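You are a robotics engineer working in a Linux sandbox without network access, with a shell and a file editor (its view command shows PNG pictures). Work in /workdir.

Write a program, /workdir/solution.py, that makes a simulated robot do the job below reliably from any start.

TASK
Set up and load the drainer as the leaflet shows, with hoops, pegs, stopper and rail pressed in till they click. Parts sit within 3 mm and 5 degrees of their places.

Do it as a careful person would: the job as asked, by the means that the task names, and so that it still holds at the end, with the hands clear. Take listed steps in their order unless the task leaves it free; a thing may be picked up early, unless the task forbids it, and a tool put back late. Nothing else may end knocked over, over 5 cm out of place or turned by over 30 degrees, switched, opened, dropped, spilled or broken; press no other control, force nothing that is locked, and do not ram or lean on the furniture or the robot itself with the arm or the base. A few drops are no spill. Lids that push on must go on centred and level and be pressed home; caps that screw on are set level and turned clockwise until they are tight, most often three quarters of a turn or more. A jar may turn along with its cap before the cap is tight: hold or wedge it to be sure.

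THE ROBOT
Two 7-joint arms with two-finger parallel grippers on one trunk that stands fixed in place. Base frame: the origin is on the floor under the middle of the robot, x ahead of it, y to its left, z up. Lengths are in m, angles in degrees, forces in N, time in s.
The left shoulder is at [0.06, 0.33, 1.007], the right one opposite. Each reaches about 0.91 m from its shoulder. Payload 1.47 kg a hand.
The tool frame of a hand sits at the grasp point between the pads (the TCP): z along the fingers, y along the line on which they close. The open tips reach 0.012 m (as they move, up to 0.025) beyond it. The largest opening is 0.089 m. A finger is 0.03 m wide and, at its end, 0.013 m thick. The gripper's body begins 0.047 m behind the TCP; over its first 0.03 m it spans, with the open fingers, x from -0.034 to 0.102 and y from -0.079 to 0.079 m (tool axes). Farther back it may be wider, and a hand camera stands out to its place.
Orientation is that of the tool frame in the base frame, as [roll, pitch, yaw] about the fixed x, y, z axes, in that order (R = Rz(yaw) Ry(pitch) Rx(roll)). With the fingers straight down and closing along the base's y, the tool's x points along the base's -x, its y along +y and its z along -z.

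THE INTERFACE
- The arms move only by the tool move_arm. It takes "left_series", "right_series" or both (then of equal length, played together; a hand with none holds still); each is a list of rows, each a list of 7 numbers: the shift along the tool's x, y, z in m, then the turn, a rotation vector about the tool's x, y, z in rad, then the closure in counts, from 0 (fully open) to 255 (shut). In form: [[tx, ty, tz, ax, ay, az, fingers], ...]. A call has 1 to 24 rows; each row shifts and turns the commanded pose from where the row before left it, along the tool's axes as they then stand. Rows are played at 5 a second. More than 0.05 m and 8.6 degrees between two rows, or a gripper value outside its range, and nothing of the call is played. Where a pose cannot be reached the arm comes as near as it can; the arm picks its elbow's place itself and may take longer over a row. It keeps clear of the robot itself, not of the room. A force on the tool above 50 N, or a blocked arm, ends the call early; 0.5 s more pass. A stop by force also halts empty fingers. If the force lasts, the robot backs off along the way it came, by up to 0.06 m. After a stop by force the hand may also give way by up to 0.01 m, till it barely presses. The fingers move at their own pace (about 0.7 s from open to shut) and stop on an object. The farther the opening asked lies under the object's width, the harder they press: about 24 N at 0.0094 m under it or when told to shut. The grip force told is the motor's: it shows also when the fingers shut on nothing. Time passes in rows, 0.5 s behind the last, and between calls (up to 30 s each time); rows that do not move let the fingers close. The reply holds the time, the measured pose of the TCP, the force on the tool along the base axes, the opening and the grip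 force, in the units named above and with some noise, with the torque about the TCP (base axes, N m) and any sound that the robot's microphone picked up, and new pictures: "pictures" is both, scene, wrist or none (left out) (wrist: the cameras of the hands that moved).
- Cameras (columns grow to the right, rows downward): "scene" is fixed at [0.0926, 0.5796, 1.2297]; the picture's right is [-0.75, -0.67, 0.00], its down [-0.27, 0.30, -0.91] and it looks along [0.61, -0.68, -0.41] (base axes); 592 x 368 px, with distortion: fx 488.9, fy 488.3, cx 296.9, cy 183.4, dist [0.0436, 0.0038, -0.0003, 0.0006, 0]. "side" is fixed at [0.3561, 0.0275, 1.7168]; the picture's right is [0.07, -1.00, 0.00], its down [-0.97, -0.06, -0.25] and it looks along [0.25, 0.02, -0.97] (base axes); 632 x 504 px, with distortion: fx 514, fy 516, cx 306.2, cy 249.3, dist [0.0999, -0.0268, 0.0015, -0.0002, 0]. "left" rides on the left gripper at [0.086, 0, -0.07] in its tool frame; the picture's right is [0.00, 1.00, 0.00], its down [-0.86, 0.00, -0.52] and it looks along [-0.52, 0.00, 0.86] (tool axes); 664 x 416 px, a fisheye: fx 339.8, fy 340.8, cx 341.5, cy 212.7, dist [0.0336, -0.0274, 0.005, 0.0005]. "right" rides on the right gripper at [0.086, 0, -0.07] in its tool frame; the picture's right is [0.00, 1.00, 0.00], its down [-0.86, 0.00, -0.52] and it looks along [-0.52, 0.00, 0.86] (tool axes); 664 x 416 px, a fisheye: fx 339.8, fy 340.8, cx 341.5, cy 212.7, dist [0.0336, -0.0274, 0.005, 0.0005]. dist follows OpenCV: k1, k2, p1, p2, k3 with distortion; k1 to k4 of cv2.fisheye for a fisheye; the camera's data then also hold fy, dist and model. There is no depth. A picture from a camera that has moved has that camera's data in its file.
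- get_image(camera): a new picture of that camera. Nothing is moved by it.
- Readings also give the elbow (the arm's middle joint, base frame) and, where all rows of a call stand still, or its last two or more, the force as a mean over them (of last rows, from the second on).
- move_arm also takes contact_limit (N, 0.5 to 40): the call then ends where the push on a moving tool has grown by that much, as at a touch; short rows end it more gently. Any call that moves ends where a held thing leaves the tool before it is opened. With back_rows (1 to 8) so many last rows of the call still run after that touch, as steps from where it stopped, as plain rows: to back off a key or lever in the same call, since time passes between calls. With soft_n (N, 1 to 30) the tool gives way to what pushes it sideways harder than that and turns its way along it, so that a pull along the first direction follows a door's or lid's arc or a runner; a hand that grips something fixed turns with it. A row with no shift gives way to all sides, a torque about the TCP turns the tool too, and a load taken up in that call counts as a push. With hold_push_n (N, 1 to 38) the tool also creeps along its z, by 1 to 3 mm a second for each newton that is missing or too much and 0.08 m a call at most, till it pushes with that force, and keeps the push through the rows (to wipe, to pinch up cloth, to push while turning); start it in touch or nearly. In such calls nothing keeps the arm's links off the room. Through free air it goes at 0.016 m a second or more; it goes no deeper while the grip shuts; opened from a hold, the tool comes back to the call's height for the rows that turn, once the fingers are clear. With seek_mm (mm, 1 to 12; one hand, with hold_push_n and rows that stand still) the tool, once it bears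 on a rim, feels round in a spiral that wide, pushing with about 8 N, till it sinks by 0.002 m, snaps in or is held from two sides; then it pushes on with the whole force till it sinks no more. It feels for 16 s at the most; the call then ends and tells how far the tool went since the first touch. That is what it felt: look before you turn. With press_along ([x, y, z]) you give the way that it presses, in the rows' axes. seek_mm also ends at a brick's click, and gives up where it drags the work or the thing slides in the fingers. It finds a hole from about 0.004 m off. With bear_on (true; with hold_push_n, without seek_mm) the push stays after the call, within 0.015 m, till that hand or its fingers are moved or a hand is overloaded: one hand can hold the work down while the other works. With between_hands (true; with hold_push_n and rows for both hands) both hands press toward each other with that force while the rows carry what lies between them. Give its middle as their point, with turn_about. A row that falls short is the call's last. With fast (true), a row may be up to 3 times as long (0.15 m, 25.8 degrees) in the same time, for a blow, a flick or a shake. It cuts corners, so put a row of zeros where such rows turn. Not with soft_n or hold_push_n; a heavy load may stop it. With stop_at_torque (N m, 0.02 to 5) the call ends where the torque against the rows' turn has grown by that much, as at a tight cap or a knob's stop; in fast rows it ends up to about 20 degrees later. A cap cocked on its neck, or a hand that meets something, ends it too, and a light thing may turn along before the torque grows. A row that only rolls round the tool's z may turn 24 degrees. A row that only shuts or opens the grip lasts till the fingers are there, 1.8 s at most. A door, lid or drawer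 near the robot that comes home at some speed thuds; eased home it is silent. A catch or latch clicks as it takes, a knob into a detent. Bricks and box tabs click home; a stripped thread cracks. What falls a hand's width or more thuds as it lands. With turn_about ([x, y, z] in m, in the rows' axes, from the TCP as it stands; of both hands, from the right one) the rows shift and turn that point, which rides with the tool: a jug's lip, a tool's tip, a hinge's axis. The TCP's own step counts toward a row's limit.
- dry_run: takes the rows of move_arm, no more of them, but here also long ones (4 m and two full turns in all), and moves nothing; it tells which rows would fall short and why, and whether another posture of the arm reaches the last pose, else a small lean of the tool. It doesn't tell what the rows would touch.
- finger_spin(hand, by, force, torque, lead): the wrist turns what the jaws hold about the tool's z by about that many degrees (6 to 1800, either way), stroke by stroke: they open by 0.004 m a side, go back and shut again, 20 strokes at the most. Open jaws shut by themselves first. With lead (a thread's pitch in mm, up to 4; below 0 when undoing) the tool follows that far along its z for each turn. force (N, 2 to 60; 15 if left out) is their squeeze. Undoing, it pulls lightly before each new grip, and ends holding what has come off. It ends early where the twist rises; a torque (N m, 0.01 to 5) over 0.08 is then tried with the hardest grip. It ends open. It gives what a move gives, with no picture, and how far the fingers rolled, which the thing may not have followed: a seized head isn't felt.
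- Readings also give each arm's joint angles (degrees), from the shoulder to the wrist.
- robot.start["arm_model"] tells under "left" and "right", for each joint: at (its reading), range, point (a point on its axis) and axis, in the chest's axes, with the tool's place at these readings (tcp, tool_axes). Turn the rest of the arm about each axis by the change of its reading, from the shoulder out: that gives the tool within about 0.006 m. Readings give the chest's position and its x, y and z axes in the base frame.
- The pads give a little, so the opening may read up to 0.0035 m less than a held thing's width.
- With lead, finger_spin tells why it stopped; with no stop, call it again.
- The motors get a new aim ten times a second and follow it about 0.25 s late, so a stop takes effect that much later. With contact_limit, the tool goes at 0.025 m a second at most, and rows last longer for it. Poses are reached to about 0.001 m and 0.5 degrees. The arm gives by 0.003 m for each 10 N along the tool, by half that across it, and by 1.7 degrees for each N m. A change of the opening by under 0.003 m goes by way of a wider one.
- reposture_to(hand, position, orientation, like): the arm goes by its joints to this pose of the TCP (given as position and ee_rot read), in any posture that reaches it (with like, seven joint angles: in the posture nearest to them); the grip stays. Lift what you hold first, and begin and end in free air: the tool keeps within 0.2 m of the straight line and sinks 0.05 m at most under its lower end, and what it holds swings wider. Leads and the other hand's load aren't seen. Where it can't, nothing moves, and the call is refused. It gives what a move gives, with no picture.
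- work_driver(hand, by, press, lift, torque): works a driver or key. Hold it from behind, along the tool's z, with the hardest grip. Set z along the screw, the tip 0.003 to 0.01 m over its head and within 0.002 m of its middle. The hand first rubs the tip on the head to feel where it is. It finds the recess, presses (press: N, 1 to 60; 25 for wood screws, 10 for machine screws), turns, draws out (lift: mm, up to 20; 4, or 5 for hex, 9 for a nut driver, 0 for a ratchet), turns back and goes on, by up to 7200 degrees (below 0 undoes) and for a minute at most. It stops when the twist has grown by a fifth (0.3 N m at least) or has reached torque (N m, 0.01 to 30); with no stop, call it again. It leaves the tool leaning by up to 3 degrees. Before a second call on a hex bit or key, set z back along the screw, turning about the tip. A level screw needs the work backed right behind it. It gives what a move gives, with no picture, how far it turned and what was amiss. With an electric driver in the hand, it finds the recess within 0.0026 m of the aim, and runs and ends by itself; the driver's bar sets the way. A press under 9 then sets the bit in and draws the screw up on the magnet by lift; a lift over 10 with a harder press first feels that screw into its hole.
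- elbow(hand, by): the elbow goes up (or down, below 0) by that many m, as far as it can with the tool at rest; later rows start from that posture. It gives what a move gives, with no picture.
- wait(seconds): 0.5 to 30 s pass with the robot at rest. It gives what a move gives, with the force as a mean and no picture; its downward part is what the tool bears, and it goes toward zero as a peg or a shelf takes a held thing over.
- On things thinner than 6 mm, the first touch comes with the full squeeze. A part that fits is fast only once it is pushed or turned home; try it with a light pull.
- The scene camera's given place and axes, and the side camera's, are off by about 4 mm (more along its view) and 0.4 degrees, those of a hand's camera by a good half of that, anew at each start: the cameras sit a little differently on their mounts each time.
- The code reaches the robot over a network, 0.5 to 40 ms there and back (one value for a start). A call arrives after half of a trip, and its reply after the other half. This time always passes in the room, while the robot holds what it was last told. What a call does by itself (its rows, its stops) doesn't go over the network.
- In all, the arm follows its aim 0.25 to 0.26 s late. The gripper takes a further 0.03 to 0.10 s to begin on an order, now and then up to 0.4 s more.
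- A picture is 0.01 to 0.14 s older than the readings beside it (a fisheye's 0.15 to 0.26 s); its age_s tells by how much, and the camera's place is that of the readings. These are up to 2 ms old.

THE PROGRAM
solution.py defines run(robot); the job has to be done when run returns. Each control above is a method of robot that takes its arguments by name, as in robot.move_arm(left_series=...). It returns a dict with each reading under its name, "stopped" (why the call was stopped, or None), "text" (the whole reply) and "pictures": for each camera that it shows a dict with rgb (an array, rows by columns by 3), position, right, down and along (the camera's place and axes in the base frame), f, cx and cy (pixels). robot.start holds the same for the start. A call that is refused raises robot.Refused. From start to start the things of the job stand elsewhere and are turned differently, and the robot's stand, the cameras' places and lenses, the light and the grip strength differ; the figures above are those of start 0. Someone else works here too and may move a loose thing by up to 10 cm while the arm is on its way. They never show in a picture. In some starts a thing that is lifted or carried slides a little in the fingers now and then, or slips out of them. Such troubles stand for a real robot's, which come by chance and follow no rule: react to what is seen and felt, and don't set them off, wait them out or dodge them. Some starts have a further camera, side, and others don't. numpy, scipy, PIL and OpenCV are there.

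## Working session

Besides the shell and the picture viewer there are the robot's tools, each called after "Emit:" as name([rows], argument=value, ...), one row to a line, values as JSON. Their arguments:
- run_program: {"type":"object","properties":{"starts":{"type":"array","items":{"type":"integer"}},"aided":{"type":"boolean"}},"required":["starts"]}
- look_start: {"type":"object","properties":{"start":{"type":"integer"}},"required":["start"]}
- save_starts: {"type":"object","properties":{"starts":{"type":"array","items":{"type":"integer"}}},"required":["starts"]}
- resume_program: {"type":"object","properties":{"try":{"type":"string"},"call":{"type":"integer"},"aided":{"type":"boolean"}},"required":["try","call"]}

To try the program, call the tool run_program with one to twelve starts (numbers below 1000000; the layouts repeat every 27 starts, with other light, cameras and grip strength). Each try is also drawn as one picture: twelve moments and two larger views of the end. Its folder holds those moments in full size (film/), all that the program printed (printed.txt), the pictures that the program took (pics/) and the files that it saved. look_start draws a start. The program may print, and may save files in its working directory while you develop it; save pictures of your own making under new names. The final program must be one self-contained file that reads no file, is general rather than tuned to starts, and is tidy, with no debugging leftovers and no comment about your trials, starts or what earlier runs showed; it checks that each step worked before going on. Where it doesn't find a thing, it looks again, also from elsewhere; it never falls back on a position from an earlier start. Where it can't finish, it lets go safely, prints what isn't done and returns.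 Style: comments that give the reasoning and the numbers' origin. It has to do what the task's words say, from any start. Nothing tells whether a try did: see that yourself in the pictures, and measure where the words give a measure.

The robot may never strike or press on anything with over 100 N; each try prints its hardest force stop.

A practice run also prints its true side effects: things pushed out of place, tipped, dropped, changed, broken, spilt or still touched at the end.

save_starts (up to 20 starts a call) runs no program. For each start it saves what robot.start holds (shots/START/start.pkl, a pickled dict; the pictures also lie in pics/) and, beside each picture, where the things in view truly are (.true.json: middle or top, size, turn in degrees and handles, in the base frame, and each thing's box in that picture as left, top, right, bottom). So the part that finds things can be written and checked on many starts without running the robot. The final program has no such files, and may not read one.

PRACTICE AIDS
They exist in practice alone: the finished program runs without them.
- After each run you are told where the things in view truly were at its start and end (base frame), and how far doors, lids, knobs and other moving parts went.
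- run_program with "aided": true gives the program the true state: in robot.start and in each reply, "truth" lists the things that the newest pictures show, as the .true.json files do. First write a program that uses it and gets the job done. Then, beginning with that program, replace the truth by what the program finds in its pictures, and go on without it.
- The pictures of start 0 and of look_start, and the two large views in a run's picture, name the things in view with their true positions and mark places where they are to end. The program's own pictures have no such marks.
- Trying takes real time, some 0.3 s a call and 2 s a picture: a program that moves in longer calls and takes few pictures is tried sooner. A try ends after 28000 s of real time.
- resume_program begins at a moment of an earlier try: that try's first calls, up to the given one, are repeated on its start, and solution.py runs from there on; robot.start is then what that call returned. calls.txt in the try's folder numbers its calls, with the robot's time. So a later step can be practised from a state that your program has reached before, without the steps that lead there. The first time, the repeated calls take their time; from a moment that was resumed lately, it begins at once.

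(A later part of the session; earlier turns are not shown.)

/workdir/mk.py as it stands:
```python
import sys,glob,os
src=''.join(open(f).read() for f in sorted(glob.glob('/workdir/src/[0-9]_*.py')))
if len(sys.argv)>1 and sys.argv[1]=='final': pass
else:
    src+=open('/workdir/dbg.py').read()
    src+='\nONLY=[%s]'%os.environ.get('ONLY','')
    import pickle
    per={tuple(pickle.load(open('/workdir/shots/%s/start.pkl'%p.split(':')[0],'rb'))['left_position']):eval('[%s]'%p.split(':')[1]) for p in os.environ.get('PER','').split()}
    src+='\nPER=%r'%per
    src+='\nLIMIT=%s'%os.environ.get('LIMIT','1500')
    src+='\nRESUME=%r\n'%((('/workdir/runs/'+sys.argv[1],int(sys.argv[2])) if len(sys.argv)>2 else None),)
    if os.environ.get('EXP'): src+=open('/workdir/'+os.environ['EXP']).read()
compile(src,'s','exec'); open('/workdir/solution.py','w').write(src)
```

```bash
cd /workdir; cat src/4_arm.py
```

```text
# ---------------------------------------------------------------- the arms

class Trouble(Exception):
    """A step went wrong in a way that a new look and a new try may mend."""


class Arm:
    """One arm: its readings, its kinematics and its moves."""

    # Elbow up, with the wrist bent down, to either side, or up.
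    SEEDS = np.radians([(0, 15, 0, 100, q5, q6, 0) for q5, q6 in ((0, 50), (-80, 50), (80, 50), (0, -45))])
    # The arm as balls: from the elbow to the wrist, then wrist, body, camera and fingers. The robot
    # swerves where a hand's middle comes within 0.165 m of the other forearm's axis; the radii allow for that.
    FOREARM = np.linspace(0, 1, 5)[:, None]
    HAND = np.array([(0, 0, -0.17), (0, 0.04, -0.08), (0, -0.04, -0.08), (0.08, 0, -0.085),
                     (0, 0.03, -0.01), (0, -0.03, -0.01)])
    RADII = np.array([0.11, 0.1, 0.1, 0.1, 0.1, 0.07, 0.06, 0.06, 0.04, 0.045, 0.045])

    def __init__(self, robot, side, listen):
        start, model = robot.start, robot.start["arm_model"][side]
        chest = pose(np.transpose(start["chest axes"]), start["chest position"])
        self.robot, self.side, self.listen = robot, side, listen
        self.pivots, self.axes = apply(chest, np.array(model["point"])), unit(model["axis"]) @ chest[:3, :3].T
        self.zero, self.limits = np.radians(model["at"]), np.radians(model["range"])
        self.tool = chest @ pose(spin(spin_of(np.transpose(model["tool_axes"]))), model["tcp"])
        self.load = self.hold = None        # the thing in the hand, and its pose in the tool frame
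        self.closure = self.troubles = 0    # troubles: how often a step has failed with this load
        self.pose = None
        self.read(start)
        self.aim = self.pose                # the commanded pose, which the rows shift and turn
        self.lens = start["pictures"][side]
        camera = np.column_stack([self.lens[axis] for axis in ("right", "down", "along")])
        self.mount = inverse(self.pose) @ pose(spin(spin_of(camera)), self.lens["position"])

    def read(self, reply):
        def reading(name):
            return np.array(reply[f"{self.side}_{name}"], float)

        now = pose(Rotation.from_euler("xyz", reading("ee_rot"), degrees=True).as_matrix(), reading("position"))
        self.trail, self.pose = np.array([now if self.pose is None else self.pose, now]), now
        self.joints, self.width = np.radians(reading("joint angles")), float(reading("gripper_width"))
        if self.load:
            self.load.pose = self.pose @ self.hold

    @property
    def shape(self):
        return hand_shape(round(self.width / MM))

    def forward(self, joints):
        """For a stack of postures: the tool's pose and each joint's pivot and axis."""
        turns = spin((joints - self.zero)[..., None] * self.axes)
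        links = pose(turns, self.pivots - np.einsum("...ij,...j->...i", turns, self.pivots))
        for i in range(1, 7):
            links[..., i, :, :] = links[..., i - 1, :, :] @ links[..., i, :, :]
        pivots, axes = (np.einsum("...ij,...j->...i", links[..., :3, :3], v) for v in (self.pivots, self.axes))
        return links[..., 6, :, :] @ self.tool, pivots + links[..., :3, 3], axes

    def solve(self, goals, joints, rounds, ease=0.0):
        """Damped least squares, as the robot follows rows; ease draws the elbow upright.

        Gives the joints and whether they reach the goals. 0.3 m weighs turns against shifts.
        """
        for _ in range(rounds):
            tools, pivots, axes = self.forward(joints)
            miss = np.concatenate([(goals - tools)[..., :3, 3], 0.3 * spin_of(goals @ inverse(tools))], -1)
            slopes = np.concatenate([np.cross(axes, tools[..., None, :3, 3] - pivots), 0.3 * axes], -1)
            drift = -ease * joints * (0, 0, 1, 0, 0.15, 0, 0)
            wanted = miss - np.einsum("...i,...ij->...j", drift, slopes)
            gram = np.swapaxes(slopes, -1, -2) @ slopes + 1e-4 * np.eye(6)
            change = drift + (slopes @ np.linalg.solve(gram, wanted[..., None]))[..., 0]
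            joints = joints + change / np.maximum(1, np.abs(change).max(-1, keepdims=True) / 0.5)
        return joints, np.linalg.norm(miss, axis=-1) < 2 * MM

    def strain(self, joints):
        """What a posture costs: joints near their ends, the elbow swung out or nearly straight."""
        spare = np.degrees(np.minimum(joints - self.limits[:, 0], self.limits[:, 1] - joints))
        degrees = np.degrees(joints)
        cost = (2 * np.sum(np.maximum(1 - spare / 45, 0) ** 2, -1) + (degrees[..., 2] / 70) ** 2
                + (degrees[..., 4] / 150) ** 2 + np.maximum((70 - degrees[..., 3]) / 25, 0) ** 2)
        # The arm is at full stretch with the elbow at 28 degrees. Plans are made with
        # an empty hand and keep a reserve, which may be used up once the load is taken.
        reserve = 0 if self.load else 4
        return np.where((spare.min(-1) > 3 + reserve) & (degrees[..., 3] > 34 + reserve), cost, np.inf)

    def postures(self, goals):
        """For each goal a posture from each seed, and its strain (infinite if out of reach)."""
        flat = goals.reshape(-1, 4, 4)
        joints = np.zeros((len(flat), len(self.SEEDS), 7))
        strain = np.full(joints.shape[:2], np.inf)
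        # The wrist is 0.25 m behind the TCP and gets no farther than 0.74 m from the shoulder.
        within = np.linalg.norm(flat[:, :3, 3] - 0.25 * flat[:, :3, 2] - self.pivots[0], axis=1) < 0.74
        chosen = np.flatnonzero(within & (flat[:, 2, 2] < 0.1))
        if len(chosen):
            _, first, copies = np.unique(flat[chosen].reshape(-1, 16).round(2), axis=0,
                                         return_index=True, return_inverse=True)
            found, reached = self.solve(flat[chosen[first], None], np.tile(self.SEEDS, (len(first), 1, 1)), 22, 0.3)
            found = (found + np.pi) % (2 * np.pi) - np.pi
            joints[chosen] = found[copies.ravel()]
            strain[chosen] = np.where(reached, self.strain(found), np.inf)[copies.ravel()]
        return joints.reshape(goals.shape[:-2] + joints.shape[1:]), strain.reshape(goals.shape[:-2] + (-1,))

    def track(self, path, joints):
        """The postures that the arm will take along a path, as far as it can keep to it."""
        track = []
        for goal in path:
            joints, reached = self.solve(goal, joints, 4)
            # The robot slows down for a joint that has far to go; 25 to 30 degrees in a row is a wrist flip.
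            flips = track and np.degrees(np.abs(joints - track[-1])).max() > (30 if self.load else 25)
            if not reached or flips or np.isinf(self.strain(joints)):
                break
            track.append(joints)
        return np.array(track)

    def follow(self, path, joints):
        """The postures along a path, or None if the arm cannot keep to all of it."""
        track = self.track(path, joints)
        return track if len(track) == len(path) else None

    def balls(self, joints):
        tools, pivots, _ = self.forward(np.atleast_2d(joints))
        forearm = pivots[:, None, 3] + self.FOREARM * (pivots[:, None, 4] - pivots[:, None, 3])
        return np.concatenate([forearm, apply(tools, self.HAND)], 1)

    def distance_to(self, other, joints):
        """How near this arm comes, in any of the postures, to the other arm and what they hold."""
        mine, theirs = self.balls(joints), other.balls(other.joints)[0]
        least = (np.linalg.norm(mine[:, :, None] - theirs, axis=-1) - self.RADII[:, None] - self.RADII).min()
        if self.load:
            middles = apply(self.forward(np.atleast_2d(joints))[0] @ self.hold, self.load.shape.middle)
            least = min(least, (np.linalg.norm(middles - theirs, axis=-1) - self.RADII).min() - self.load.shape.radius)
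        if other.load:
            least = min(least, (np.linalg.norm(mine - other.load.middle, axis=-1) - self.RADII).min()
                        - other.load.shape.radius)
        return least

    def command(self, rows, **options):
        """Play rows of six numbers; tells whether the arm was stopped."""
        series = [[*row, self.closure] for row in rows.tolist()]
        reply = self.robot.move_arm(**{self.side + "_series": series}, **options)
        aim = functools.reduce(np.matmul, pose(spin(rows[:, 3:]), rows[:, :3]), self.aim)
        self.heed(reply, None if reply["stopped"] or "hold_push_n" in options else aim)
        return bool(reply["stopped"])

    def heed(self, reply, aim):
        """Take in the reply to a move. If the move fell short, the robot goes on from where the tool is."""
        self.read(reply)
        self.listen(reply)
        self.aim = self.pose if aim is None or apart(aim, self.pose)[0] > 5 * MM else aim
        if self.load and self.has_lost_it():
            raise Trouble(f"the {self.load.kind.name} has left the {self.side} hand")

    def has_lost_it(self):
        return self.width < self.gripped - min(5 * MM, self.gripped / 2)

    def play(self, path, **options):
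        """Move through the poses, a row for each; tells whether the arm was stopped on the way."""
        aim, rows = self.aim, []
        goals = np.concatenate([line(a, b, 0.049, 8.5) for a, b in zip([aim, *path], path)])
        for goal in goals[:24]:
            # The robot keeps four decimals of a row. What is lost goes into the next, or it would add up.
            step = inverse(aim) @ goal
            rows.append(np.r_[step[:3, 3], spin_of(step)].round(4))
            aim = aim @ pose(spin(rows[-1][3:]), rows[-1][:3])
        return self.command(np.array(rows), **options) or len(goals) > 24 and self.play(goals[24:], **options)

    def move(self, path):
        """Follow a path through free air."""
        if self.play(path):
            raise Trouble(f"the {self.side} arm was stopped on its way")

    def is_at(self, goal):
        """Half a degree of error at the start of a long way puts its end 5 mm off; much more is a hindrance."""
        distance, angle = apart(self.pose, goal)
        return distance < 15 * MM and angle < 5

    def feel(self, goal, force=3.0):
        """Move straight to a pose, slowly; tells whether a touch ended the move."""
        return self.play(line(self.aim, goal, 5 * MM, 2), contact_limit=force)

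    def steady(self, goal, gauge, point=np.zeros(3)):
        """Work the tool onto a pose; tells whether it touched something.

        The columns of gauge are three directions, each divided by the miss that
        is allowed along it at the point (in the tool frame).
        The joints stick and slip, which scatters the tool by about 0.5 mm round
        its aim. Making up for all of a miss would add to that, so only half is.
        """
        for _ in range(8):
            if np.linalg.norm(apply(goal - self.pose, point) @ gauge) < 1 and apart(self.pose, goal)[1] < 0.5:
                break
            self.aim = between(self.aim, self.pose, 0.5)
            if self.feel(goal):
                return True
        return False

    def home_in(self, stations, point):
        """Feel through the poses, and so learn how far a point of the tool lags; tells whether it touched something.

        The lag drifts by a millimetre in 5 cm and scatters by half of that, so a running mean of it is made up for.
        """
        if apart(self.aim, self.pose)[1] > 0.5:     # more than the arm's own error: a stop has left it turned
            self.aim = self.pose
        for count, station in enumerate(stations, 1):
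            if self.feel(station):
                return True
            self.aim = shifted(self.aim, apply(self.pose - self.aim, point) / min(count, 3))
        return False

    def jaws(self, opening, on_the_way=False):
        """Set the opening, or let the fingers narrow to it during the next move."""
        closure = max(round(255 * (1 - opening / 0.0889)), 0)   # the counts are evenly spread over the 89 mm
        if on_the_way:
            self.closure = max(closure, self.closure)
        elif closure != self.closure:
            self.closure = closure
            self.command(np.zeros((2, 6)))

    def take(self, thing, hold):
        self.load, self.hold, self.gripped, self.troubles = thing, hold, self.width, 0
        thing.pose = self.pose @ hold
        self.taken_from = thing.middle

    def let_go(self, opening):
        self.jaws(opening)
        self.load = None

    def reposture(self, goal, joints):
        """Go to a pose by the joints; tells whether the robot found a way."""
        orientation = Rotation.from_matrix(goal[:3, :3]).as_euler("xyz", degrees=True)
        try:
            reply = self.robot.reposture_to(hand=self.side, position=goal[:3, 3].tolist(),
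                                            orientation=orientation.tolist(), like=np.degrees(joints).tolist())
        except self.robot.Refused:
            return False
        self.heed(reply, goal)
        return True
```

```bash
cd /workdir; cat src/5_moves.py
```

```text
# ---------------------------------------------------------------- planning and moving

DOWN = about(EX, 180)       # fingers down, camera on the far side
BACK_OFF, RISE = 0.025, 0.045   # the hand leaves a grip along its fingers, then upward
SPARE_TO_TAKE, SPARE_TO_LEAVE = (12 * MM, 7 * MM), 7 * MM    # opening beyond the part's width
HEADROOM = 0.06             # a hand that holds something keeps that much higher
# How far the finger tips reach past the gripped point, and what a shallow grip costs.
DEPTHS = [(12 * MM, 0), (9 * MM, 0.1), (6 * MM, 0.3), (4 * MM, 0.6), (3 * MM, 0.9), (2 * MM, 1.4), (1 * MM, 2)]


def hover_over(tool):
    return shifted(tool @ at(z=-BACK_OFF), RISE * EZ)


def aimed(eyes, target, headings):
    """Camera poses at the eyes that look at the target; the picture's top points to the heading."""
    along = unit(np.asarray(target) - eyes)
    right = unit(np.cross(along, spin(np.radians(headings)[..., None] * EZ)[..., 0]))
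    return pose(np.stack(np.broadcast_arrays(right, np.cross(along, right), along), -1), eyes)


def unlike(views, target):
    """A dislike of the directions from which a target has been seen: one view tells little of depth."""
    seen = unit(np.array([view.camera[:3, 3] for view in views]).reshape(-1, 3) - target)
    return lambda rays: 3 * np.sum((rays @ seen.T) ** 4, 1)


def effort(a, b):
    """What it costs to go from one posture to another; a quarter turn of one joint costs 0.4."""
    return 0.16 * np.sum((a - b) ** 2, -1)


Grip = collections.namedtuple("Grip", "arm hold width spare depth cost posture")   # hold: the thing in the tool frame


class Mover:
    """Moves the two arms among the things that are known."""

    def __init__(self, robot):
        self.robot, self.board = robot, None
        self.arms = [Arm(robot, side, self.listen) for side in ("left", "right")]
        self.things, self.room = [], []
        self.holders = {}                       # thing -> what it has been put into
        # A tale is a set of parts that may be the clicked ones. The odds against it are a logarithm: 3 is 20 to 1.
        self.tales = {frozenset(): 0}
        self.setbacks, self.dice = 0, np.random.default_rng(0)      # failures of the step in hand
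        self.blocked = []                       # grips on the way to which the hand met something

    @property
    def fast(self):
        """The parts that are clicked in every likely tale."""
        return frozenset.intersection(*(tale for tale, odds in self.tales.items() if odds < 1.5))

    @property
    def shaken(self):
        """The parts that stand in their sockets, but may not be clicked."""
        return {part for part in self.holders if part.kind in CLICKING} - self.fast

    def retell(self, tales):
        """Go on with these (tale, odds), counted from the likeliest; the far-fetched ones are dropped."""
        tales = sorted(tales, key=lambda pair: -pair[1])
        if tales:
            self.tales = {tale: odds - tales[-1][1] for tale, odds in tales if odds < tales[-1][1] + 12}

    def listen(self, reply):
        """A snap is a part going home, most likely a held one; a pop is one coming loose.

        The sound does not tell which part made it, so every reading of it is kept till later sounds settle that.
        """
        heard = " ".join(text for text in reply["text"].splitlines() if text.startswith("heard"))
        for sound in re.findall("snap|pop", heard):
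            held = [arm.load for arm in self.arms]
            self.retell((tale ^ {part}, odds + remote + 3 * (sound == "snap" and part not in held))
                        for part, remote in self.suspects().items() for tale, odds in self.tales.items()
                        if (part in tale) == (sound == "pop"))

    def loosen(self, part, sureness):
        """Take note that a part seems to be unclicked, at these odds; its pop may have gone unheard."""
        self.retell([(tale, odds + sureness * (part in tale)) for tale, odds in self.tales.items()]
                    + [(tale - {part}, odds + 2.5) for tale, odds in self.tales.items()])

    def suspects(self):
        """For each part that clicks, the odds against a hand having just pushed it, itself or through loose things.

        Within 6 mm, about the doubt in where hand and part are, it may well have; farther off, hardly.
        """
        parts = [thing for thing in self.things if thing.kind in CLICKING]
        fixed = [self.board, *(part for part in parts if part in self.holders)]
        loose = [thing for thing in self.things if thing.kind is not TRAY and thing not in fixed]
        pushers = [(arm.shape, arm.trail) for arm in self.arms]
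        for pusher in pushers:
            for thing in [t for t in loose if gaps(*pusher, [t], 6 * MM).min() < 6 * MM]:
                loose.remove(thing)
                pushers.append((thing.shape, thing.pose[None]))
        distances = {part: min(gaps(*pusher, [part], 0.2).min() for pusher in pushers) for part in parts}
        return {part: 0 if distance < 6 * MM else 3 + distance / 0.02 for part, distance in distances.items()}

    def other(self, arm):
        return self.arms[arm is self.arms[0]]

    def leeway(self, arm, joints):
        """How near the other arm this one may come on a way from the posture: if it is too near, hardly nearer."""
        return min(arm.distance_to(self.other(arm), joints) - 0.01, 0)

    def dither(self, costs):
        """Blur the costs of a choice, so that what has failed twice is not chosen again and again."""
        return costs + 0.5 * max(self.setbacks - 1, 0) * self.dice.random(costs.shape)

    def obstacles(self, but=None):
        return [thing for thing in self.things + self.room if thing is not but]

    def route(self, arm, start, joints, goal, posture, hand, load=None, hold=None, slants=(0, 0)):
        """The lowest way up, across and down that is clear: its poses and postures, or None.

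        On the way across the tool turns as it would if every joint went evenly
        to its new angle. That takes the way round that the joints' ranges allow.
        High up the arm reaches less far, so it may have to climb, after 7 cm, or come down at a slant.
        """
        step, turn, margin = (0.03, 6, 0.014) if load else (0.04, 7.5, 0.022)
        turns = arm.forward(np.linspace(joints, posture, 21))[0]
        count = int(max(apart(start, goal)[0] / step, 20 * apart(turns[:-1], turns[1:])[1].max() / turn)) + 2
        direct = pose(arm.forward(np.linspace(joints, posture, count))[0][:, :3, :3],
                      np.linspace(start[:3, 3], goal[:3, 3], count))
        direct[0], direct[-1] = start, goal
        obstacles = self.obstacles(load)
        for lift in (0, 0.02, 0.04, 0.06, 0.08, 0.10, 0.125, 0.15, 0.18, 0.22, 0.26):
            across = direct.copy()
            across[:, 2, 3] = np.maximum(direct[:, 2, 3], direct[:, 2, 3].min() + lift)
            knee = shifted(start, min((across[0] - start)[2, 3], 0.07 if slants[0] else 1) * EZ)
            across[:, 0, 3] -= np.linspace(*slants * (across[[0, -1]] - [knee, goal])[:, 2, 3], count)
            climb, descent = line(knee, across[0], step, turn)[:-1], line(across[-1], goal, step, turn)
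            exposed = np.concatenate([climb, across, descent] if slants[1] else [climb, across])
            if gaps(hand, exposed, obstacles, margin).min() < margin:
                continue
            if load and gaps(load.shape, exposed @ hold, obstacles, margin).min() < margin:
                continue
            # The repeated poses at both corners keep the lagging arm from cutting them.
            path = np.concatenate([line(start, knee, step, turn), climb, across, across[-1:], descent])
            track = arm.track(path, joints)
            if len(track) < len(path):
                late = len(path) - len(track) < len(descent) + count / 2
                more = (slants[0], 0.7) if late else (0.7, slants[1])
                if not lift or more == slants:
                    return None
                return self.route(arm, start, joints, goal, posture, hand, load, hold, more)
            if self.other(arm).load and arm.distance_to(self.other(arm), track) < self.leeway(arm, joints):
                continue
            forearm = arm.balls(track)[:, :len(arm.FOREARM)].reshape(-1, 3)
            if all(t.shape.nearest(apply(inverse(t.pose), forearm), 0.08) >= 0.08 for t in obstacles):
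                return path, track
        return None

    def make_way(self, arm, track):
        """Send the other arm away if this one would come within 3 cm of it."""
        if arm.distance_to(self.other(arm), track) < 0.03 and not self.other(arm).load:
            self.park(self.other(arm))

    def follow_route(self, arm, path, track):
        self.make_way(arm, track)
        arm.move(path)

    def rest_pose(self, arm):
        """Before its own shoulder, well above the table and out of the other arm's way."""
        return at(0.42, np.sign(arm.pivots[0, 1]) * 0.42, 1.05) @ about(EY, -15) @ DOWN

    def way_for(self, arm, start, joints, goal, posture):
        """A route for the hand as it is now, with whatever it holds."""
        return self.route(arm, start, joints, goal, posture, arm.shape, arm.load, arm.hold)

    def park(self, arm):
        rest = self.rest_pose(arm)
        postures, strains = arm.postures(rest)
        way = self.way_for(arm, arm.pose, arm.joints, rest, postures[np.argmin(strains)])
        if way and arm.distance_to(self.other(arm), way[1]) > 0:
            arm.move(way[0])
        else:
            self.withdraw(arm)
            arm.reposture(rest, postures[np.argmin(strains)])

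    def withdraw(self, arm):
        """Up and back toward the arm's place of rest, as far as it gets without turning the tool."""
        back, ways = pose(arm.aim[:3, :3], self.rest_pose(arm)[:3, 3]), []
        partner, obstacles = self.other(arm), self.obstacles(arm.load)
        bodies = [(arm.shape, np.eye(4))] + ([(arm.load.shape, arm.hold)] if arm.load else [])
        leeway = self.leeway(arm, arm.joints)
        for height in np.array([1.0, 0.97, 0.94, 0.91, 0.88, 0]) + HEADROOM * bool(arm.load):
            raised = shifted(arm.aim, max(height - arm.aim[2, 3], 0) * EZ)
            if not ways or all(gaps(shape, line(raised, back) @ hold, obstacles, 0.02).min() >= 0.02
                               for shape, hold in bodies):
                path = np.concatenate([line(arm.aim, raised), [raised], line(raised, back)])
                track = itertools.takewhile(lambda joints: arm.distance_to(partner, joints) > leeway,
                                            arm.track(path, arm.joints))
                ways.append([arm.aim, *path[:len(list(track))]])
        way = min(ways, key=lambda way: round(apart(way[-1], back)[0], 2))
        if apart(arm.aim, way[-1])[0] > 0.02:
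            arm.play(np.array(way[1:]))

    def gates(self, arm, goal, posture):
        """Where a hand can set out from to reach a pose in about the given posture: (pose, joints).

        Rows cannot set the elbow. If it is wrong where the arm stands, the arm
        must first move by its joints, which it may do only well above the table.
        """
        way = self.way_for(arm, arm.pose, arm.joints, goal, posture)
        if way and np.degrees(np.abs(way[1][-1] - posture)).max() < 25:
            yield arm.pose, arm.joints
        shoulder, partner = arm.pivots[0], self.other(arm)
        outward = shoulder + 0.48 * unit((goal[:3, 3] - shoulder) * (1, 1, 0))
        for x, y, _ in (outward, self.rest_pose(arm)[:3, 3], goal[:3, 3]):
            gate, joints = pose(goal[:3, :3], (x, y, max(goal[2, 3], 1.05 + HEADROOM * bool(arm.load)))), posture
            for station in line(goal, gate):
                joints = arm.solve(station, joints, 4)[0]
            if (np.isfinite(arm.strain(joints)) and not (partner.load and arm.distance_to(partner, joints) < 0.06)
                    and self.way_for(arm, gate, joints, goal, posture)):
                yield gate, joints

    def get_to(self, arm, goal, posture):
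        """Bring a hand to a pose, in about the given posture; tells whether there was a way."""
        for gate, joints in self.gates(arm, goal, posture):
            if gate is not arm.pose:
                self.withdraw(arm)
                self.make_way(arm, np.linspace(arm.joints, joints, 20))
                if not arm.reposture(gate, joints):
                    continue
            way = self.way_for(arm, arm.pose, arm.joints, goal, posture)
            if way:
                self.follow_route(arm, *way)
                return True
        return False

    def travel(self, arm, goal, posture):
        if not (self.get_to(arm, goal, posture) and arm.is_at(goal)):
            raise Trouble(f"the {arm.side} arm does not get where it is sent")

    def clearance(self, tool, width, spare, thing):
        """How near the hand comes to other things at a grip: open on the way there, shut above it."""
        rises = np.array([0, 0.02, 0.045, 0.08])[:, None] * EZ
        way_in = np.concatenate([[tool @ at(z=-BACK_OFF / 2)], shifted(tool @ at(z=-BACK_OFF), rises)])
        obstacles, least = self.obstacles(thing), 8 * MM
        for opening, places in ((width + spare, tool[None]), (width, shifted(tool, rises)), (width + spare, way_in)):
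            if least > 0:
                least = gaps(hand_shape(round(opening / MM)), places, obstacles, least).min()
        return least

    def plan(self, thing, goals, lift, extra=0.0):
        """The best grip with which one arm can carry a thing to one of the goals, or None.

        lift is the offset from a goal at which the carrying ends; extra is a
        cost for each goal. Reach is worked out for all grips at once, the slower
        collision checks only for those that may still beat the best so far.
        """
        kind, options = thing.kind, []
        nominal = kind.frames @ at(z=-0.015)
        for arm in self.arms:
            first, before = arm.postures(thing.pose @ nominal)
            last, after = arm.postures(goals[:, None] @ nominal)
            costs = before[:, :, None] + after[:, :, None] + effort(first[:, :, None], last[:, :, None])
            costs = costs.reshape(*costs.shape[:2], -1)
            least = self.dither(costs.min(-1)) + kind.costs + np.reshape(extra, (-1, 1))
            for k, g in np.argwhere(np.isfinite(least)):
                i, j = divmod(np.argmin(costs[k, g]), len(arm.SEEDS))
                options.append((least[k, g], arm, goals[k], g, first[g, i], last[k, g, j]))
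        known = {}

        def squeeze(tool, width, spare):
            """What it costs to bring the hand that close to things; under 1 mm is too close."""
            key = (tool.round(4) + 0.0).tobytes(), width, spare
            if key not in known:
                tried = any(apart(tool, other)[0] < 0.01 and abs(tool[:3, 1] @ other[:3, 1]) > 0.93
                            for other in self.blocked)
                gap = 0 if tried else self.clearance(tool, width, spare, thing)
                known[key] = 1.5 * (1 - gap / (8 * MM)) ** 2 if gap > 1 * MM else np.inf
            return known[key]

        best, failures = None, 0
        for cost, arm, goal, g, first, last in sorted(options, key=lambda option: option[0]):
            bound, choice, width = best.cost - 0.05 if best else np.inf, None, kind.widths[g]
            if cost >= bound or failures > 25:
                break
            variants = itertools.product(kind.asides, DEPTHS, enumerate(SPARE_TO_TAKE))
            for aside, (depth, shallow), (narrow, spare) in variants:
                hold = at(x=aside, z=tip_reach(width) - depth) @ inverse(kind.frames[g])
                total = cost + shallow + 0.4 * narrow + 0.6 * bool(aside)
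                if total < bound:
                    total += squeeze(thing.pose @ inverse(hold), width, spare)
                if total < bound:
                    total += squeeze(goal @ inverse(hold), width, SPARE_TO_LEAVE)
                if total < bound and all(hand_shape(round((width + s) / MM)).nearest(apply(hold, kind.shape.points), MM)
                                         >= MM for s in (spare, SPARE_TO_LEAVE)):
                    bound, choice = total, Grip(arm, hold, width, spare, depth, total, None)
            if choice:
                tool = thing.pose @ inverse(choice.hold)
                first = arm.solve(tool, first, 6)[0]
                approach = arm.follow(line(tool, hover_over(tool)), first)
                if approach is not None and self.carriage(arm, tool, first, thing, choice.hold, width,
                                                          goal, last, lift):
                    best = choice._replace(posture=approach[-1])
                else:
                    failures += 1
        return best

    def carriage(self, arm, tool, joints, thing, hold, width, goal, posture, lift):
        """The route of a held thing to its place above the goal, if the arm can also finish from there."""
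        final = goal @ inverse(hold)
        above = shifted(final, lift)
        way = self.route(arm, tool, joints, above, arm.solve(above, posture, 8)[0],
                         hand_shape(round(width / MM)), thing, hold)
        down_and_away = np.concatenate([line(above, final), line(final, hover_over(final))])
        return way if way and arm.follow(down_and_away, way[1][-1]) is not None else None

    def carry(self, arm, goals, lift):
        """Carry what the arm holds to above the easiest of the goals, by rows alone if it can; gives that goal."""
        finals = goals @ inverse(arm.hold)
        postures, strains = arm.postures(finals)
        costs = strains + effort(postures, arm.joints)
        least, choice = np.inf, None
        for k, seed in zip(*np.unravel_index(np.argsort(costs, None), costs.shape)):
            if costs[k, seed] >= least:
                break
            gap = self.clearance(finals[k], arm.width, SPARE_TO_LEAVE, arm.load)
            total = costs[k, seed] + 1.5 * (1 - gap / (8 * MM)) ** 2
            if gap > -2 * MM and total < least:     # the last of the way is felt, so a graze does no harm
                way = self.carriage(arm, arm.pose, arm.joints, arm.load, arm.hold, arm.width,
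                                    goals[k], postures[k, seed], lift)
                if total + 3 * (not way) < least:
                    least, choice = total + 3 * (not way), (k, seed, way)
        if not choice:
            raise Trouble(f"there is no way to carry the {arm.load.kind.name}")
        k, seed, way = choice
        above = shifted(finals[k], lift)
        if way:
            self.follow_route(arm, *way)
        if not arm.is_at(above):
            self.travel(arm, above, arm.solve(above, postures[k, seed], 8)[0])
        return goals[k]

    def hands(self):
        return [(arm.shape, arm.pose) for arm in self.arms]

    def vantage(self, arm, points, but, dislike):
        """The best pose from which an arm's camera sees the points: (cost, tool, posture).

        dislike gives a cost for each direction in which the camera may stand.
        """
        target = points.mean(0)
        ways = [(about(EZ, heading) @ about(EY, slope))[:3, 2]
                for heading in range(0, 360, 15) for slope in (20, 40, 55, 70, 80)]
        eyes = target + np.concatenate([np.array(ways) * distance for distance in (0.24, 0.30, 0.38)])
        tools = aimed(eyes[:, None], target, np.arange(0, 360, 45)).reshape(-1, 4, 4) @ inverse(arm.mount)
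        tools = tools[tools[:, 2, 2] < -0.3]
        postures, strains = arm.postures(tools)
        costs = 0.5 * strains + effort(postures, arm.joints) + 0.4      # 0.4: for moving at all
        postures = np.vstack([arm.joints, postures[np.arange(len(tools)), costs.argmin(1)]])
        tools, costs = np.concatenate([[arm.pose], tools]), self.dither(np.r_[0, costs.min(1)])
        rays = (tools @ arm.mount)[:, :3, 3] - target
        costs += (np.linalg.norm(rays, axis=1) / 0.27) ** 2 + dislike(unit(rays))
        partner = self.other(arm)
        blockers = [(t.shape, t.pose) for t in self.obstacles(but)]
        alike = [(t.shape, t.pose) for t in self.things if but and t is not but and t.kind.colour == but.kind.colour]
        best, failures = (np.inf, None, None), 0
        for i in np.argsort(costs):
            if costs[i] >= best[0] or failures > 40:
                break
            if partner.load and arm.distance_to(partner, postures[i]) < 0.025:
                continue
            if gaps(arm.shape, tools[i:i + 1], self.obstacles(), 0.03)[0] < 0.03:
                continue
            sight = Sight(arm, tools[i], [(arm.shape, tools[i]), (partner.shape, partner.pose)])
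            # Edges are faint before a background of their own colour.
            behind = 2.5 * points - 1.5 * sight.camera[:3, 3]
            plain = sight.shows(points, blockers) * (0.6 + 0.4 * sight.shows(behind, alike))
            total = costs[i] + 7 * (1 - np.mean(plain))
            if total < best[0]:
                if i == 0 or any(self.gates(arm, tools[i], postures[i])):
                    best = (total, tools[i], postures[i])
                else:
                    failures += 1
        return best

    def face(self, arms, points, but, dislike):
        """Bring the best placed of the arms to its vantage; gives that arm, or None."""
        for _ in range(2):      # the robot may leave the elbow elsewhere than it was asked to
            (cost, tool, posture), arm = min(((self.vantage(arm, points, but, dislike), arm) for arm in arms),
                                             key=lambda choice: choice[0][0])
            if np.isfinite(cost) and (apart(arm.pose, tool)[0] < MM or self.get_to(arm, tool, posture)):
                return arm
        return None

    def look(self, *arms):
        """A picture from each of the arms. A still row first: a picture is up to 0.26 s old."""
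        reply = self.robot.move_arm(pictures="wrist", **{a.side + "_series": [[0] * 6 + [a.closure]] for a in arms})
        for arm in self.arms:
            arm.read(reply)
        self.listen(reply)
        return [View(reply["pictures"][arm.side]["rgb"], arm, self.hands()) for arm in arms]
```

```bash
cd /workdir; export OMP_NUM_THREADS=1 OPENBLAS_NUM_THREADS=1; head -30 rep.py; (timeout 500 python3 fin.py 058 200 201 202 203 204 > /tmp/a.txt 2>&1 &) ; timeout 500 python3 fin.py 058 205 206 207 208 209 > /tmp/b.txt 2>&1; sleep 5; grep -hE "calib|MISSING|Error|divider|stopper|cup" /tmp/a.txt /tmp/b.txt | cut -c1-170
```

```text
from dev import *
np.set_printoptions(precision=2,suppress=True,linewidth=220)
KINDS = {k.name: k for k in (TRAY, PARTS_BOARD, SURROUNDINGS, HOOPS, PEGS, STOPPERS, RAILS, CUPS, DIVIDERS, SAUCERS, GLASSES)}
_d=open('/workdir/dbg.py').read(); exec(_d[_d.index('def restore'):_d.index('def wrap')])
class R0:
    class Refused(Exception): pass
def load(run,n,job=None):
    run=glob.glob('/workdir/runs/'+run+'*')[0] if not os.path.isdir('/workdir/runs/'+run) else '/workdir/runs/'+run
    if job is None:
        r=R0(); r.start=pickle.load(open(run+'/start.pkl','rb')); job=Job(r)
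    f=run+'/look%03d.pkl'%n
    if not os.path.exists(f):
        restore(job,pickle.load(open(run+'/state%03d.pkl'%n,'rb'))); return job,[],None
    d=pickle.load(open(f,'rb')); restore(job,d['state'])
    V=[]
    for side,png in d['views']:
        rgb=cv2.imdecode(png,1); v=View(rgb,job.arms[side=='right'],job.hands()); v.rgb=rgb; V.append(v)
    return job,V,d['truth']
def looks(run): return sorted(int(f.split('look')[-1][:-4]) for f in glob.glob('/workdir/runs/'+run+'/look*.pkl'))
def overlay(view,found,k=2,gain=1.0,crop=None):
    im=cv2.resize(np.clip(view.rgb*gain,0,255).astype(np.uint8),None,fx=k,fy=k,interpolation=cv2.INTER_CUBIC)
    for t in found:
        if t.view is not view: continue
        for p,a in zip(t.pixels,t.agreement()):
            q=np.round((p+0.5)*k-0.5).astype(int); cv2.circle(im,tuple(q),1 if k>=2 else 0,(0,255,0) if a>0.5 else (255,0,255),-1)
    if crop is not None:
        c=np.clip(view.project(crop[0]).astype(int),crop[1],(664-crop[1],416-crop[1])); im=im[(c[1]-crop[1])*k:(c[1]+crop[1])*k,(c[0]-crop[1])*k:(c[0]+crop[1])*k]
    return im
def truly(thing,truth):
    T=[t for t in true_things(truth or []) if t.kind is thing.kind]
200 calib True base [698.1 -19.4 765.9] err [-0.9 -0.4 -1.1] yaw 92.93 match [np.float64(0.66), np.float64(0.72), np.float64(0.84), np.float64(0.92), np.float64(0.76), np
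    cup [ 688.7 -295.1  793.3] err [-0.3 -1.1 -2.7] [0.72 0.52 0.   0.  ]
    MISSING divider
    stopper [ 812.2 -271.6  749.7] err [-0.8 -0.6 -2.3] [0.64 0.   0.   0.  ]
201 calib True base [700.9  -3.9 766.8] err [-0.1  1.1 -0.2] yaw -90.17 match [np.float64(0.68), np.float64(0.69), np.float64(0.86), np.float64(0.92), np.float64(0.8), np
    cup [ 633.7 -266.1  793.9] err [-1.3  0.9 -2.1] [0.67 0.48 0.   0.  ]
    divider [ 551.6 -190.3  756.5] err [-1.4  1.7  0.5] [0.82 0.   0.  ]
    stopper [526.5 -61.1 762.7] err [-0.5  1.9 -1.3] [0.59 0.  ]
202 calib True base [ 701.7 -105.   767.8] err [0.7 0.  0.8] yaw -90.18 match [np.float64(0.62), np.float64(0.68), np.float64(0.68), np.float64(0.86), np.float64(0.52), n
    cup [ 689.4 -386.2  795.4] err [-0.6  0.8 -0.6] [0.56 0.47 0.   0.  ]
    divider [ 523.7 -411.3  755.8] err [-0.3  0.7  1.8] [0.73 0.   0.   0.  ]
    stopper [ 550.9 -317.4  763.9] err [-0.1  0.6 -0.1] [0.65 0.   0.  ]
203 calib True base [700.1  95.9 766.1] err [-0.9  0.9 -0.9] yaw -90.07 match [np.float64(0.71), np.float64(0.7), np.float64(0.86), np.float64(0.91), np.float64(0.83), np
    cup [ 616.  -183.   793.6] err [-2.   1.  -2.4] [0.7  0.49 0.   0.  ]
    divider [590.6 -14.5 755.7] err [-1.4  0.5 -0.3] [0.76]
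    stopper [ 774.  -208.2  761.9] err [-1.  -0.2 -2.1] [0.64 0.   0.   0.  ]
204 calib True base [700.7  43.9 766.9] err [-0.3 -1.1 -0.1] yaw -89.83 match [np.float64(0.67), np.float64(0.71), np.float64(0.82), np.float64(0.89), np.float64(0.77), n
    cup [ 759.9 -234.5  794.4] err [-0.1 -0.5 -1.6] [0.68 0.51 0.  ]
    divider [ 601.3 -262.5  756.7] err [ 0.3 -1.5  0.7] [0.76]
    stopper [ 631.2 -146.2  763. ] err [ 0.2 -1.2 -1. ] [0.68 0.   0.   0.  ]
205 calib True base [701.9  -5.6 767.9] err [ 0.9 -0.6  0.9] yaw -89.98 match [np.float64(0.63), np.float64(0.66), np.float64(0.83), np.float64(0.92), np.float64(0.76), n
    cup [ 682.  -268.4  795.4] err [ 1.  -0.4 -0.6] [0.62 0.44 0.   0.  ]
    divider [ 595.9 -210.1  757.7] err [ 0.9 -0.1  1.7] [0.66]
    stopper [ 592.  -144.2  764.3] err [ 1.  -0.2  0.3] [0.62]
206 calib True base [702.   43.8 767.8] err [ 1.  -1.2  0.8] yaw -89.94 match [np.float64(0.71), np.float64(0.65), np.float64(0.86), np.float64(0.93), np.float64(0.81), n
    cup [ 645.8 -203.6  796.1] err [ 0.8 -0.6  0.1] [0.65 0.43]
    divider [ 539.9 -146.2  758.1] err [ 0.9 -1.2  2.1] [0.72 0.   0.  ]
    stopper [528.9   7.5 764.2] err [ 0.9 -1.5  0.2] [0.56 0.   0.   0.  ]
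207 calib True base [699.5  44.8 765.5] err [-1.5 -0.2 -1.5] yaw -89.98 match [np.float64(0.68), np.float64(0.68), np.float64(0.85), np.float64(0.89), np.float64(0.78), n
    cup [ 669.4 -200.9  792.9] err [-1.6 -0.9 -3.1] [0.59 0.47 0.   0.  ]
    divider [575.8 -97.9 755.2] err [-1.2  0.1 -0.8] [0.77 0.  ]
    stopper [601.3   6.7 761.9] err [-1.7 -0.3 -2.1] [0.66 0.   0.   0.  ]
208 calib True base [702.4  -4.4 768.1] err [1.4 0.6 1.1] yaw -90.12 match [np.float64(0.59), np.float64(0.76), np.float64(0.8), np.float64(0.91), np.float64(0.72), np.fl
    cup [ 688.6 -269.6  795.4] err [ 0.6  1.4 -0.6] [0.64 0.63 0.44 0.43]
    divider [ 557.2 -301.4  757.9] err [0.2 1.6 1.9] [0.79 0.  ]
    stopper [ 533.5 -221.8  764.4] err [0.5 1.2 0.4] [0.61 0.   0.   0.  ]
209 calib True base [699.6  -4.7 765.3] err [-1.4  0.3 -1.7] yaw -90.21 match [np.float64(0.68), np.float64(0.66), np.float64(0.87), np.float64(0.9), np.float64(0.78), np
    cup [ 774.  -293.5  792.1] err [-2.  -0.5 -3.9] [0.6  0.42 0.  ]
    divider [ 583.  -200.4  755. ] err [-2.   0.6 -1. ] [0.8 0.  0.  0. ]
    stopper [ 619.1 -310.   761.1] err [-1.9 -0.  -2.9] [0.69]
```

```bash
cd /workdir; ONLY=6,7,8 LIMIT=1500 python3 mk.py
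```

```text
(no output)
```

Emit:
run_program(starts=[200,227,254], aided=true)

```text
start 200: the program ran to its end; ended at 1500 s after 404 calls; force stops 0; side effects: none; picture: runs/061_start200/film.png
truly, at the start (base frame, m): drainer base middle [0.699, -0.019, 0.767], turned 93.0 degrees; hooked cutlery cup middle [0.689, -0.294, 0.796], turned 6.0 degrees; cup divider middle [0.652, -0.343, 0.758], turned 62.0 degrees; saucer middle [0.716, 0.191, 0.813], turned -90.0 degrees; saucer middle [0.716, 0.256, 0.813], turned -90.0 degrees; amber tea glass middle [0.571, 0.185, 0.788], turned -90.0 degrees; amber tea glass middle [0.571, 0.275, 0.788], turned -90.0 degrees; saucer hoop middle [0.561, 0.105, 0.791], turned -90.0 degrees; saucer hoop middle [0.561, 0.06, 0.791], turned -90.0 degrees; saucer hoop middle [0.561, 0.015, 0.791], turned -90.0 degrees; orange peg middle [0.561, -0.035, 0.781], turned -90.0 degrees; orange peg middle [0.561, -0.08, 0.781], turned -90.0 degrees; black drain stopper middle [0.813, -0.271, 0.752], turned 165.0 degrees; steel rail middle [0.711, -0.19, 0.812], turned -90.0 degrees; brown parts board middle [0.656, -0.005, 0.778], turned -90.0 degrees
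truly, at the end (base frame, m): drainer base middle [0.699, -0.019, 0.767], turned 93.0 degrees; hooked cutlery cup middle [0.68, 0.076, 0.831], turned 93.0 degrees; cup divider middle [0.657, -0.417, 0.156], turned -43.0 degrees; saucer middle [0.716, 0.191, 0.813], turned -90.0 degrees; saucer middle [0.716, 0.256, 0.813], turned -90.0 degrees; amber tea glass middle [0.571, 0.185, 0.788], turned -90.0 degrees; amber tea glass middle [0.571, 0.275, 0.788], turned -90.0 degrees; saucer hoop middle [0.561, 0.105, 0.791], turned -90.0 degrees; saucer hoop middle [0.561, 0.06, 0.791], turned -90.0 degrees; saucer hoop middle [0.561, 0.015, 0.791], turned -90.0 degrees; orange peg middle [0.561, -0.035, 0.781], turned -90.0 degrees; orange peg middle [0.561, -0.08, 0.781], turned -90.0 degrees; black drain stopper middle [0.813, -0.271, 0.752], turned 165.0 degrees; steel rail middle [0.678, 0.097, 0.82], turned -87.0 degrees; pale divider middle [0.903, 0.36, 0.774], turned -90.0 degrees; red checked tea towel middle [0.69, 0.488, 0.759]
divider: a part has come unclicked
rail: the divider does not sit in its place
divider: no divider is to be seen
divider: no divider is to be seen
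divider: no divider is to be seen
divider: no divider is to be seen

start 227: the program ran to its end; ended at 469 s after 171 calls; force stops 0; side effects: none; picture: runs/061_start227/film.png
truly, at the start (base frame, m): drainer base middle [0.699, -0.019, 0.767], turned 93.0 degrees; hooked cutlery cup middle [0.689, -0.294, 0.796], turned 6.0 degrees; cup divider middle [0.652, -0.343, 0.758], turned 62.0 degrees; saucer middle [0.716, 0.191, 0.813], turned -90.0 degrees; saucer middle [0.716, 0.256, 0.813], turned -90.0 degrees; amber tea glass middle [0.571, 0.185, 0.788], turned -90.0 degrees; amber tea glass middle [0.571, 0.275, 0.788], turned -90.0 degrees; saucer hoop middle [0.561, 0.105, 0.791], turned -90.0 degrees; saucer hoop middle [0.561, 0.06, 0.791], turned -90.0 degrees; saucer hoop middle [0.561, 0.015, 0.791], turned -90.0 degrees; orange peg middle [0.561, -0.035, 0.781], turned -90.0 degrees; orange peg middle [0.561, -0.08, 0.781], turned -90.0 degrees; black drain stopper middle [0.813, -0.271, 0.752], turned 165.0 degrees; steel rail middle [0.711, -0.19, 0.812], turned -90.0 degrees; brown parts board middle [0.656, -0.005, 0.778], turned -90.0 degrees
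truly, at the end (base frame, m): drainer base middle [0.699, -0.019, 0.767], turned 93.0 degrees; hooked cutlery cup middle [0.679, 0.076, 0.831], turned 93.0 degrees; cup divider middle [0.678, 0.071, 0.841], turned -87.0 degrees; saucer middle [0.716, 0.191, 0.813], turned -90.0 degrees; saucer middle [0.716, 0.256, 0.813], turned -90.0 degrees; amber tea glass middle [0.571, 0.185, 0.788], turned -90.0 degrees; amber tea glass middle [0.571, 0.275, 0.788], turned -90.0 degrees; saucer hoop middle [0.561, 0.105, 0.791], turned -90.0 degrees; saucer hoop middle [0.561, 0.06, 0.791], turned -90.0 degrees; saucer hoop middle [0.561, 0.015, 0.791], turned -90.0 degrees; orange peg middle [0.561, -0.035, 0.781], turned -90.0 degrees; orange peg middle [0.561, -0.08, 0.781], turned -90.0 degrees; black drain stopper middle [0.813, -0.271, 0.752], turned 165.0 degrees; steel rail middle [0.678, 0.097, 0.82], turned -87.0 degrees; red checked tea towel middle [0.69, 0.488, 0.759]; yellow dish cloth middle [0.746, -0.464, 0.762]
The drainer is set up and loaded.

start 254: the program ran to its end; ended at 821 s after 344 calls; force stops 0; side effects: none; picture: runs/061_start254/film.png
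truly, at the start (base frame, m): drainer base middle [0.699, -0.019, 0.767], turned 93.0 degrees; hooked cutlery cup middle [0.689, -0.294, 0.796], turned 6.0 degrees; cup divider middle [0.652, -0.343, 0.758], turned 62.0 degrees; saucer middle [0.716, 0.191, 0.813], turned -90.0 degrees; saucer middle [0.716, 0.256, 0.813], turned -90.0 degrees; amber tea glass middle [0.571, 0.185, 0.788], turned -90.0 degrees; amber tea glass middle [0.571, 0.275, 0.788], turned -90.0 degrees; saucer hoop middle [0.561, 0.105, 0.791], turned -90.0 degrees; saucer hoop middle [0.561, 0.06, 0.791], turned -90.0 degrees; saucer hoop middle [0.561, 0.015, 0.791], turned -90.0 degrees; orange peg middle [0.561, -0.035, 0.781], turned -90.0 degrees; orange peg middle [0.561, -0.08, 0.781], turned -90.0 degrees; black drain stopper middle [0.813, -0.271, 0.752], turned 165.0 degrees; steel rail middle [0.711, -0.19, 0.812], turned -90.0 degrees; brown parts board middle [0.656, -0.005, 0.778], turned -90.0 degrees
truly, at the end (base frame, m): drainer base middle [0.699, -0.019, 0.767], turned 93.0 degrees; hooked cutlery cup middle [0.678, 0.076, 0.831], turned 93.0 degrees; cup divider middle [0.678, 0.07, 0.841], turned -87.0 degrees; saucer middle [0.716, 0.191, 0.813], turned -90.0 degrees; saucer middle [0.716, 0.256, 0.813], turned -90.0 degrees; amber tea glass middle [0.571, 0.185, 0.788], turned -90.0 degrees; amber tea glass middle [0.571, 0.275, 0.788], turned -90.0 degrees; saucer hoop middle [0.561, 0.105, 0.791], turned -90.0 degrees; saucer hoop middle [0.561, 0.06, 0.791], turned -90.0 degrees; saucer hoop middle [0.561, 0.015, 0.791], turned -90.0 degrees; orange peg middle [0.561, -0.035, 0.781], turned -90.0 degrees; orange peg middle [0.561, -0.08, 0.781], turned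 -90.0 degrees; black drain stopper middle [0.813, -0.271, 0.752], turned 165.0 degrees; steel rail middle [0.678, 0.097, 0.82], turned -87.0 degrees; red checked tea towel middle [0.69, 0.488, 0.759]; yellow dish cloth middle [0.746, -0.464, 0.762]
cup: the cup has unclicked a part
divider: the divider has unclicked a part
divider: the divider has unclicked a part
The drainer is set up and loaded.
```

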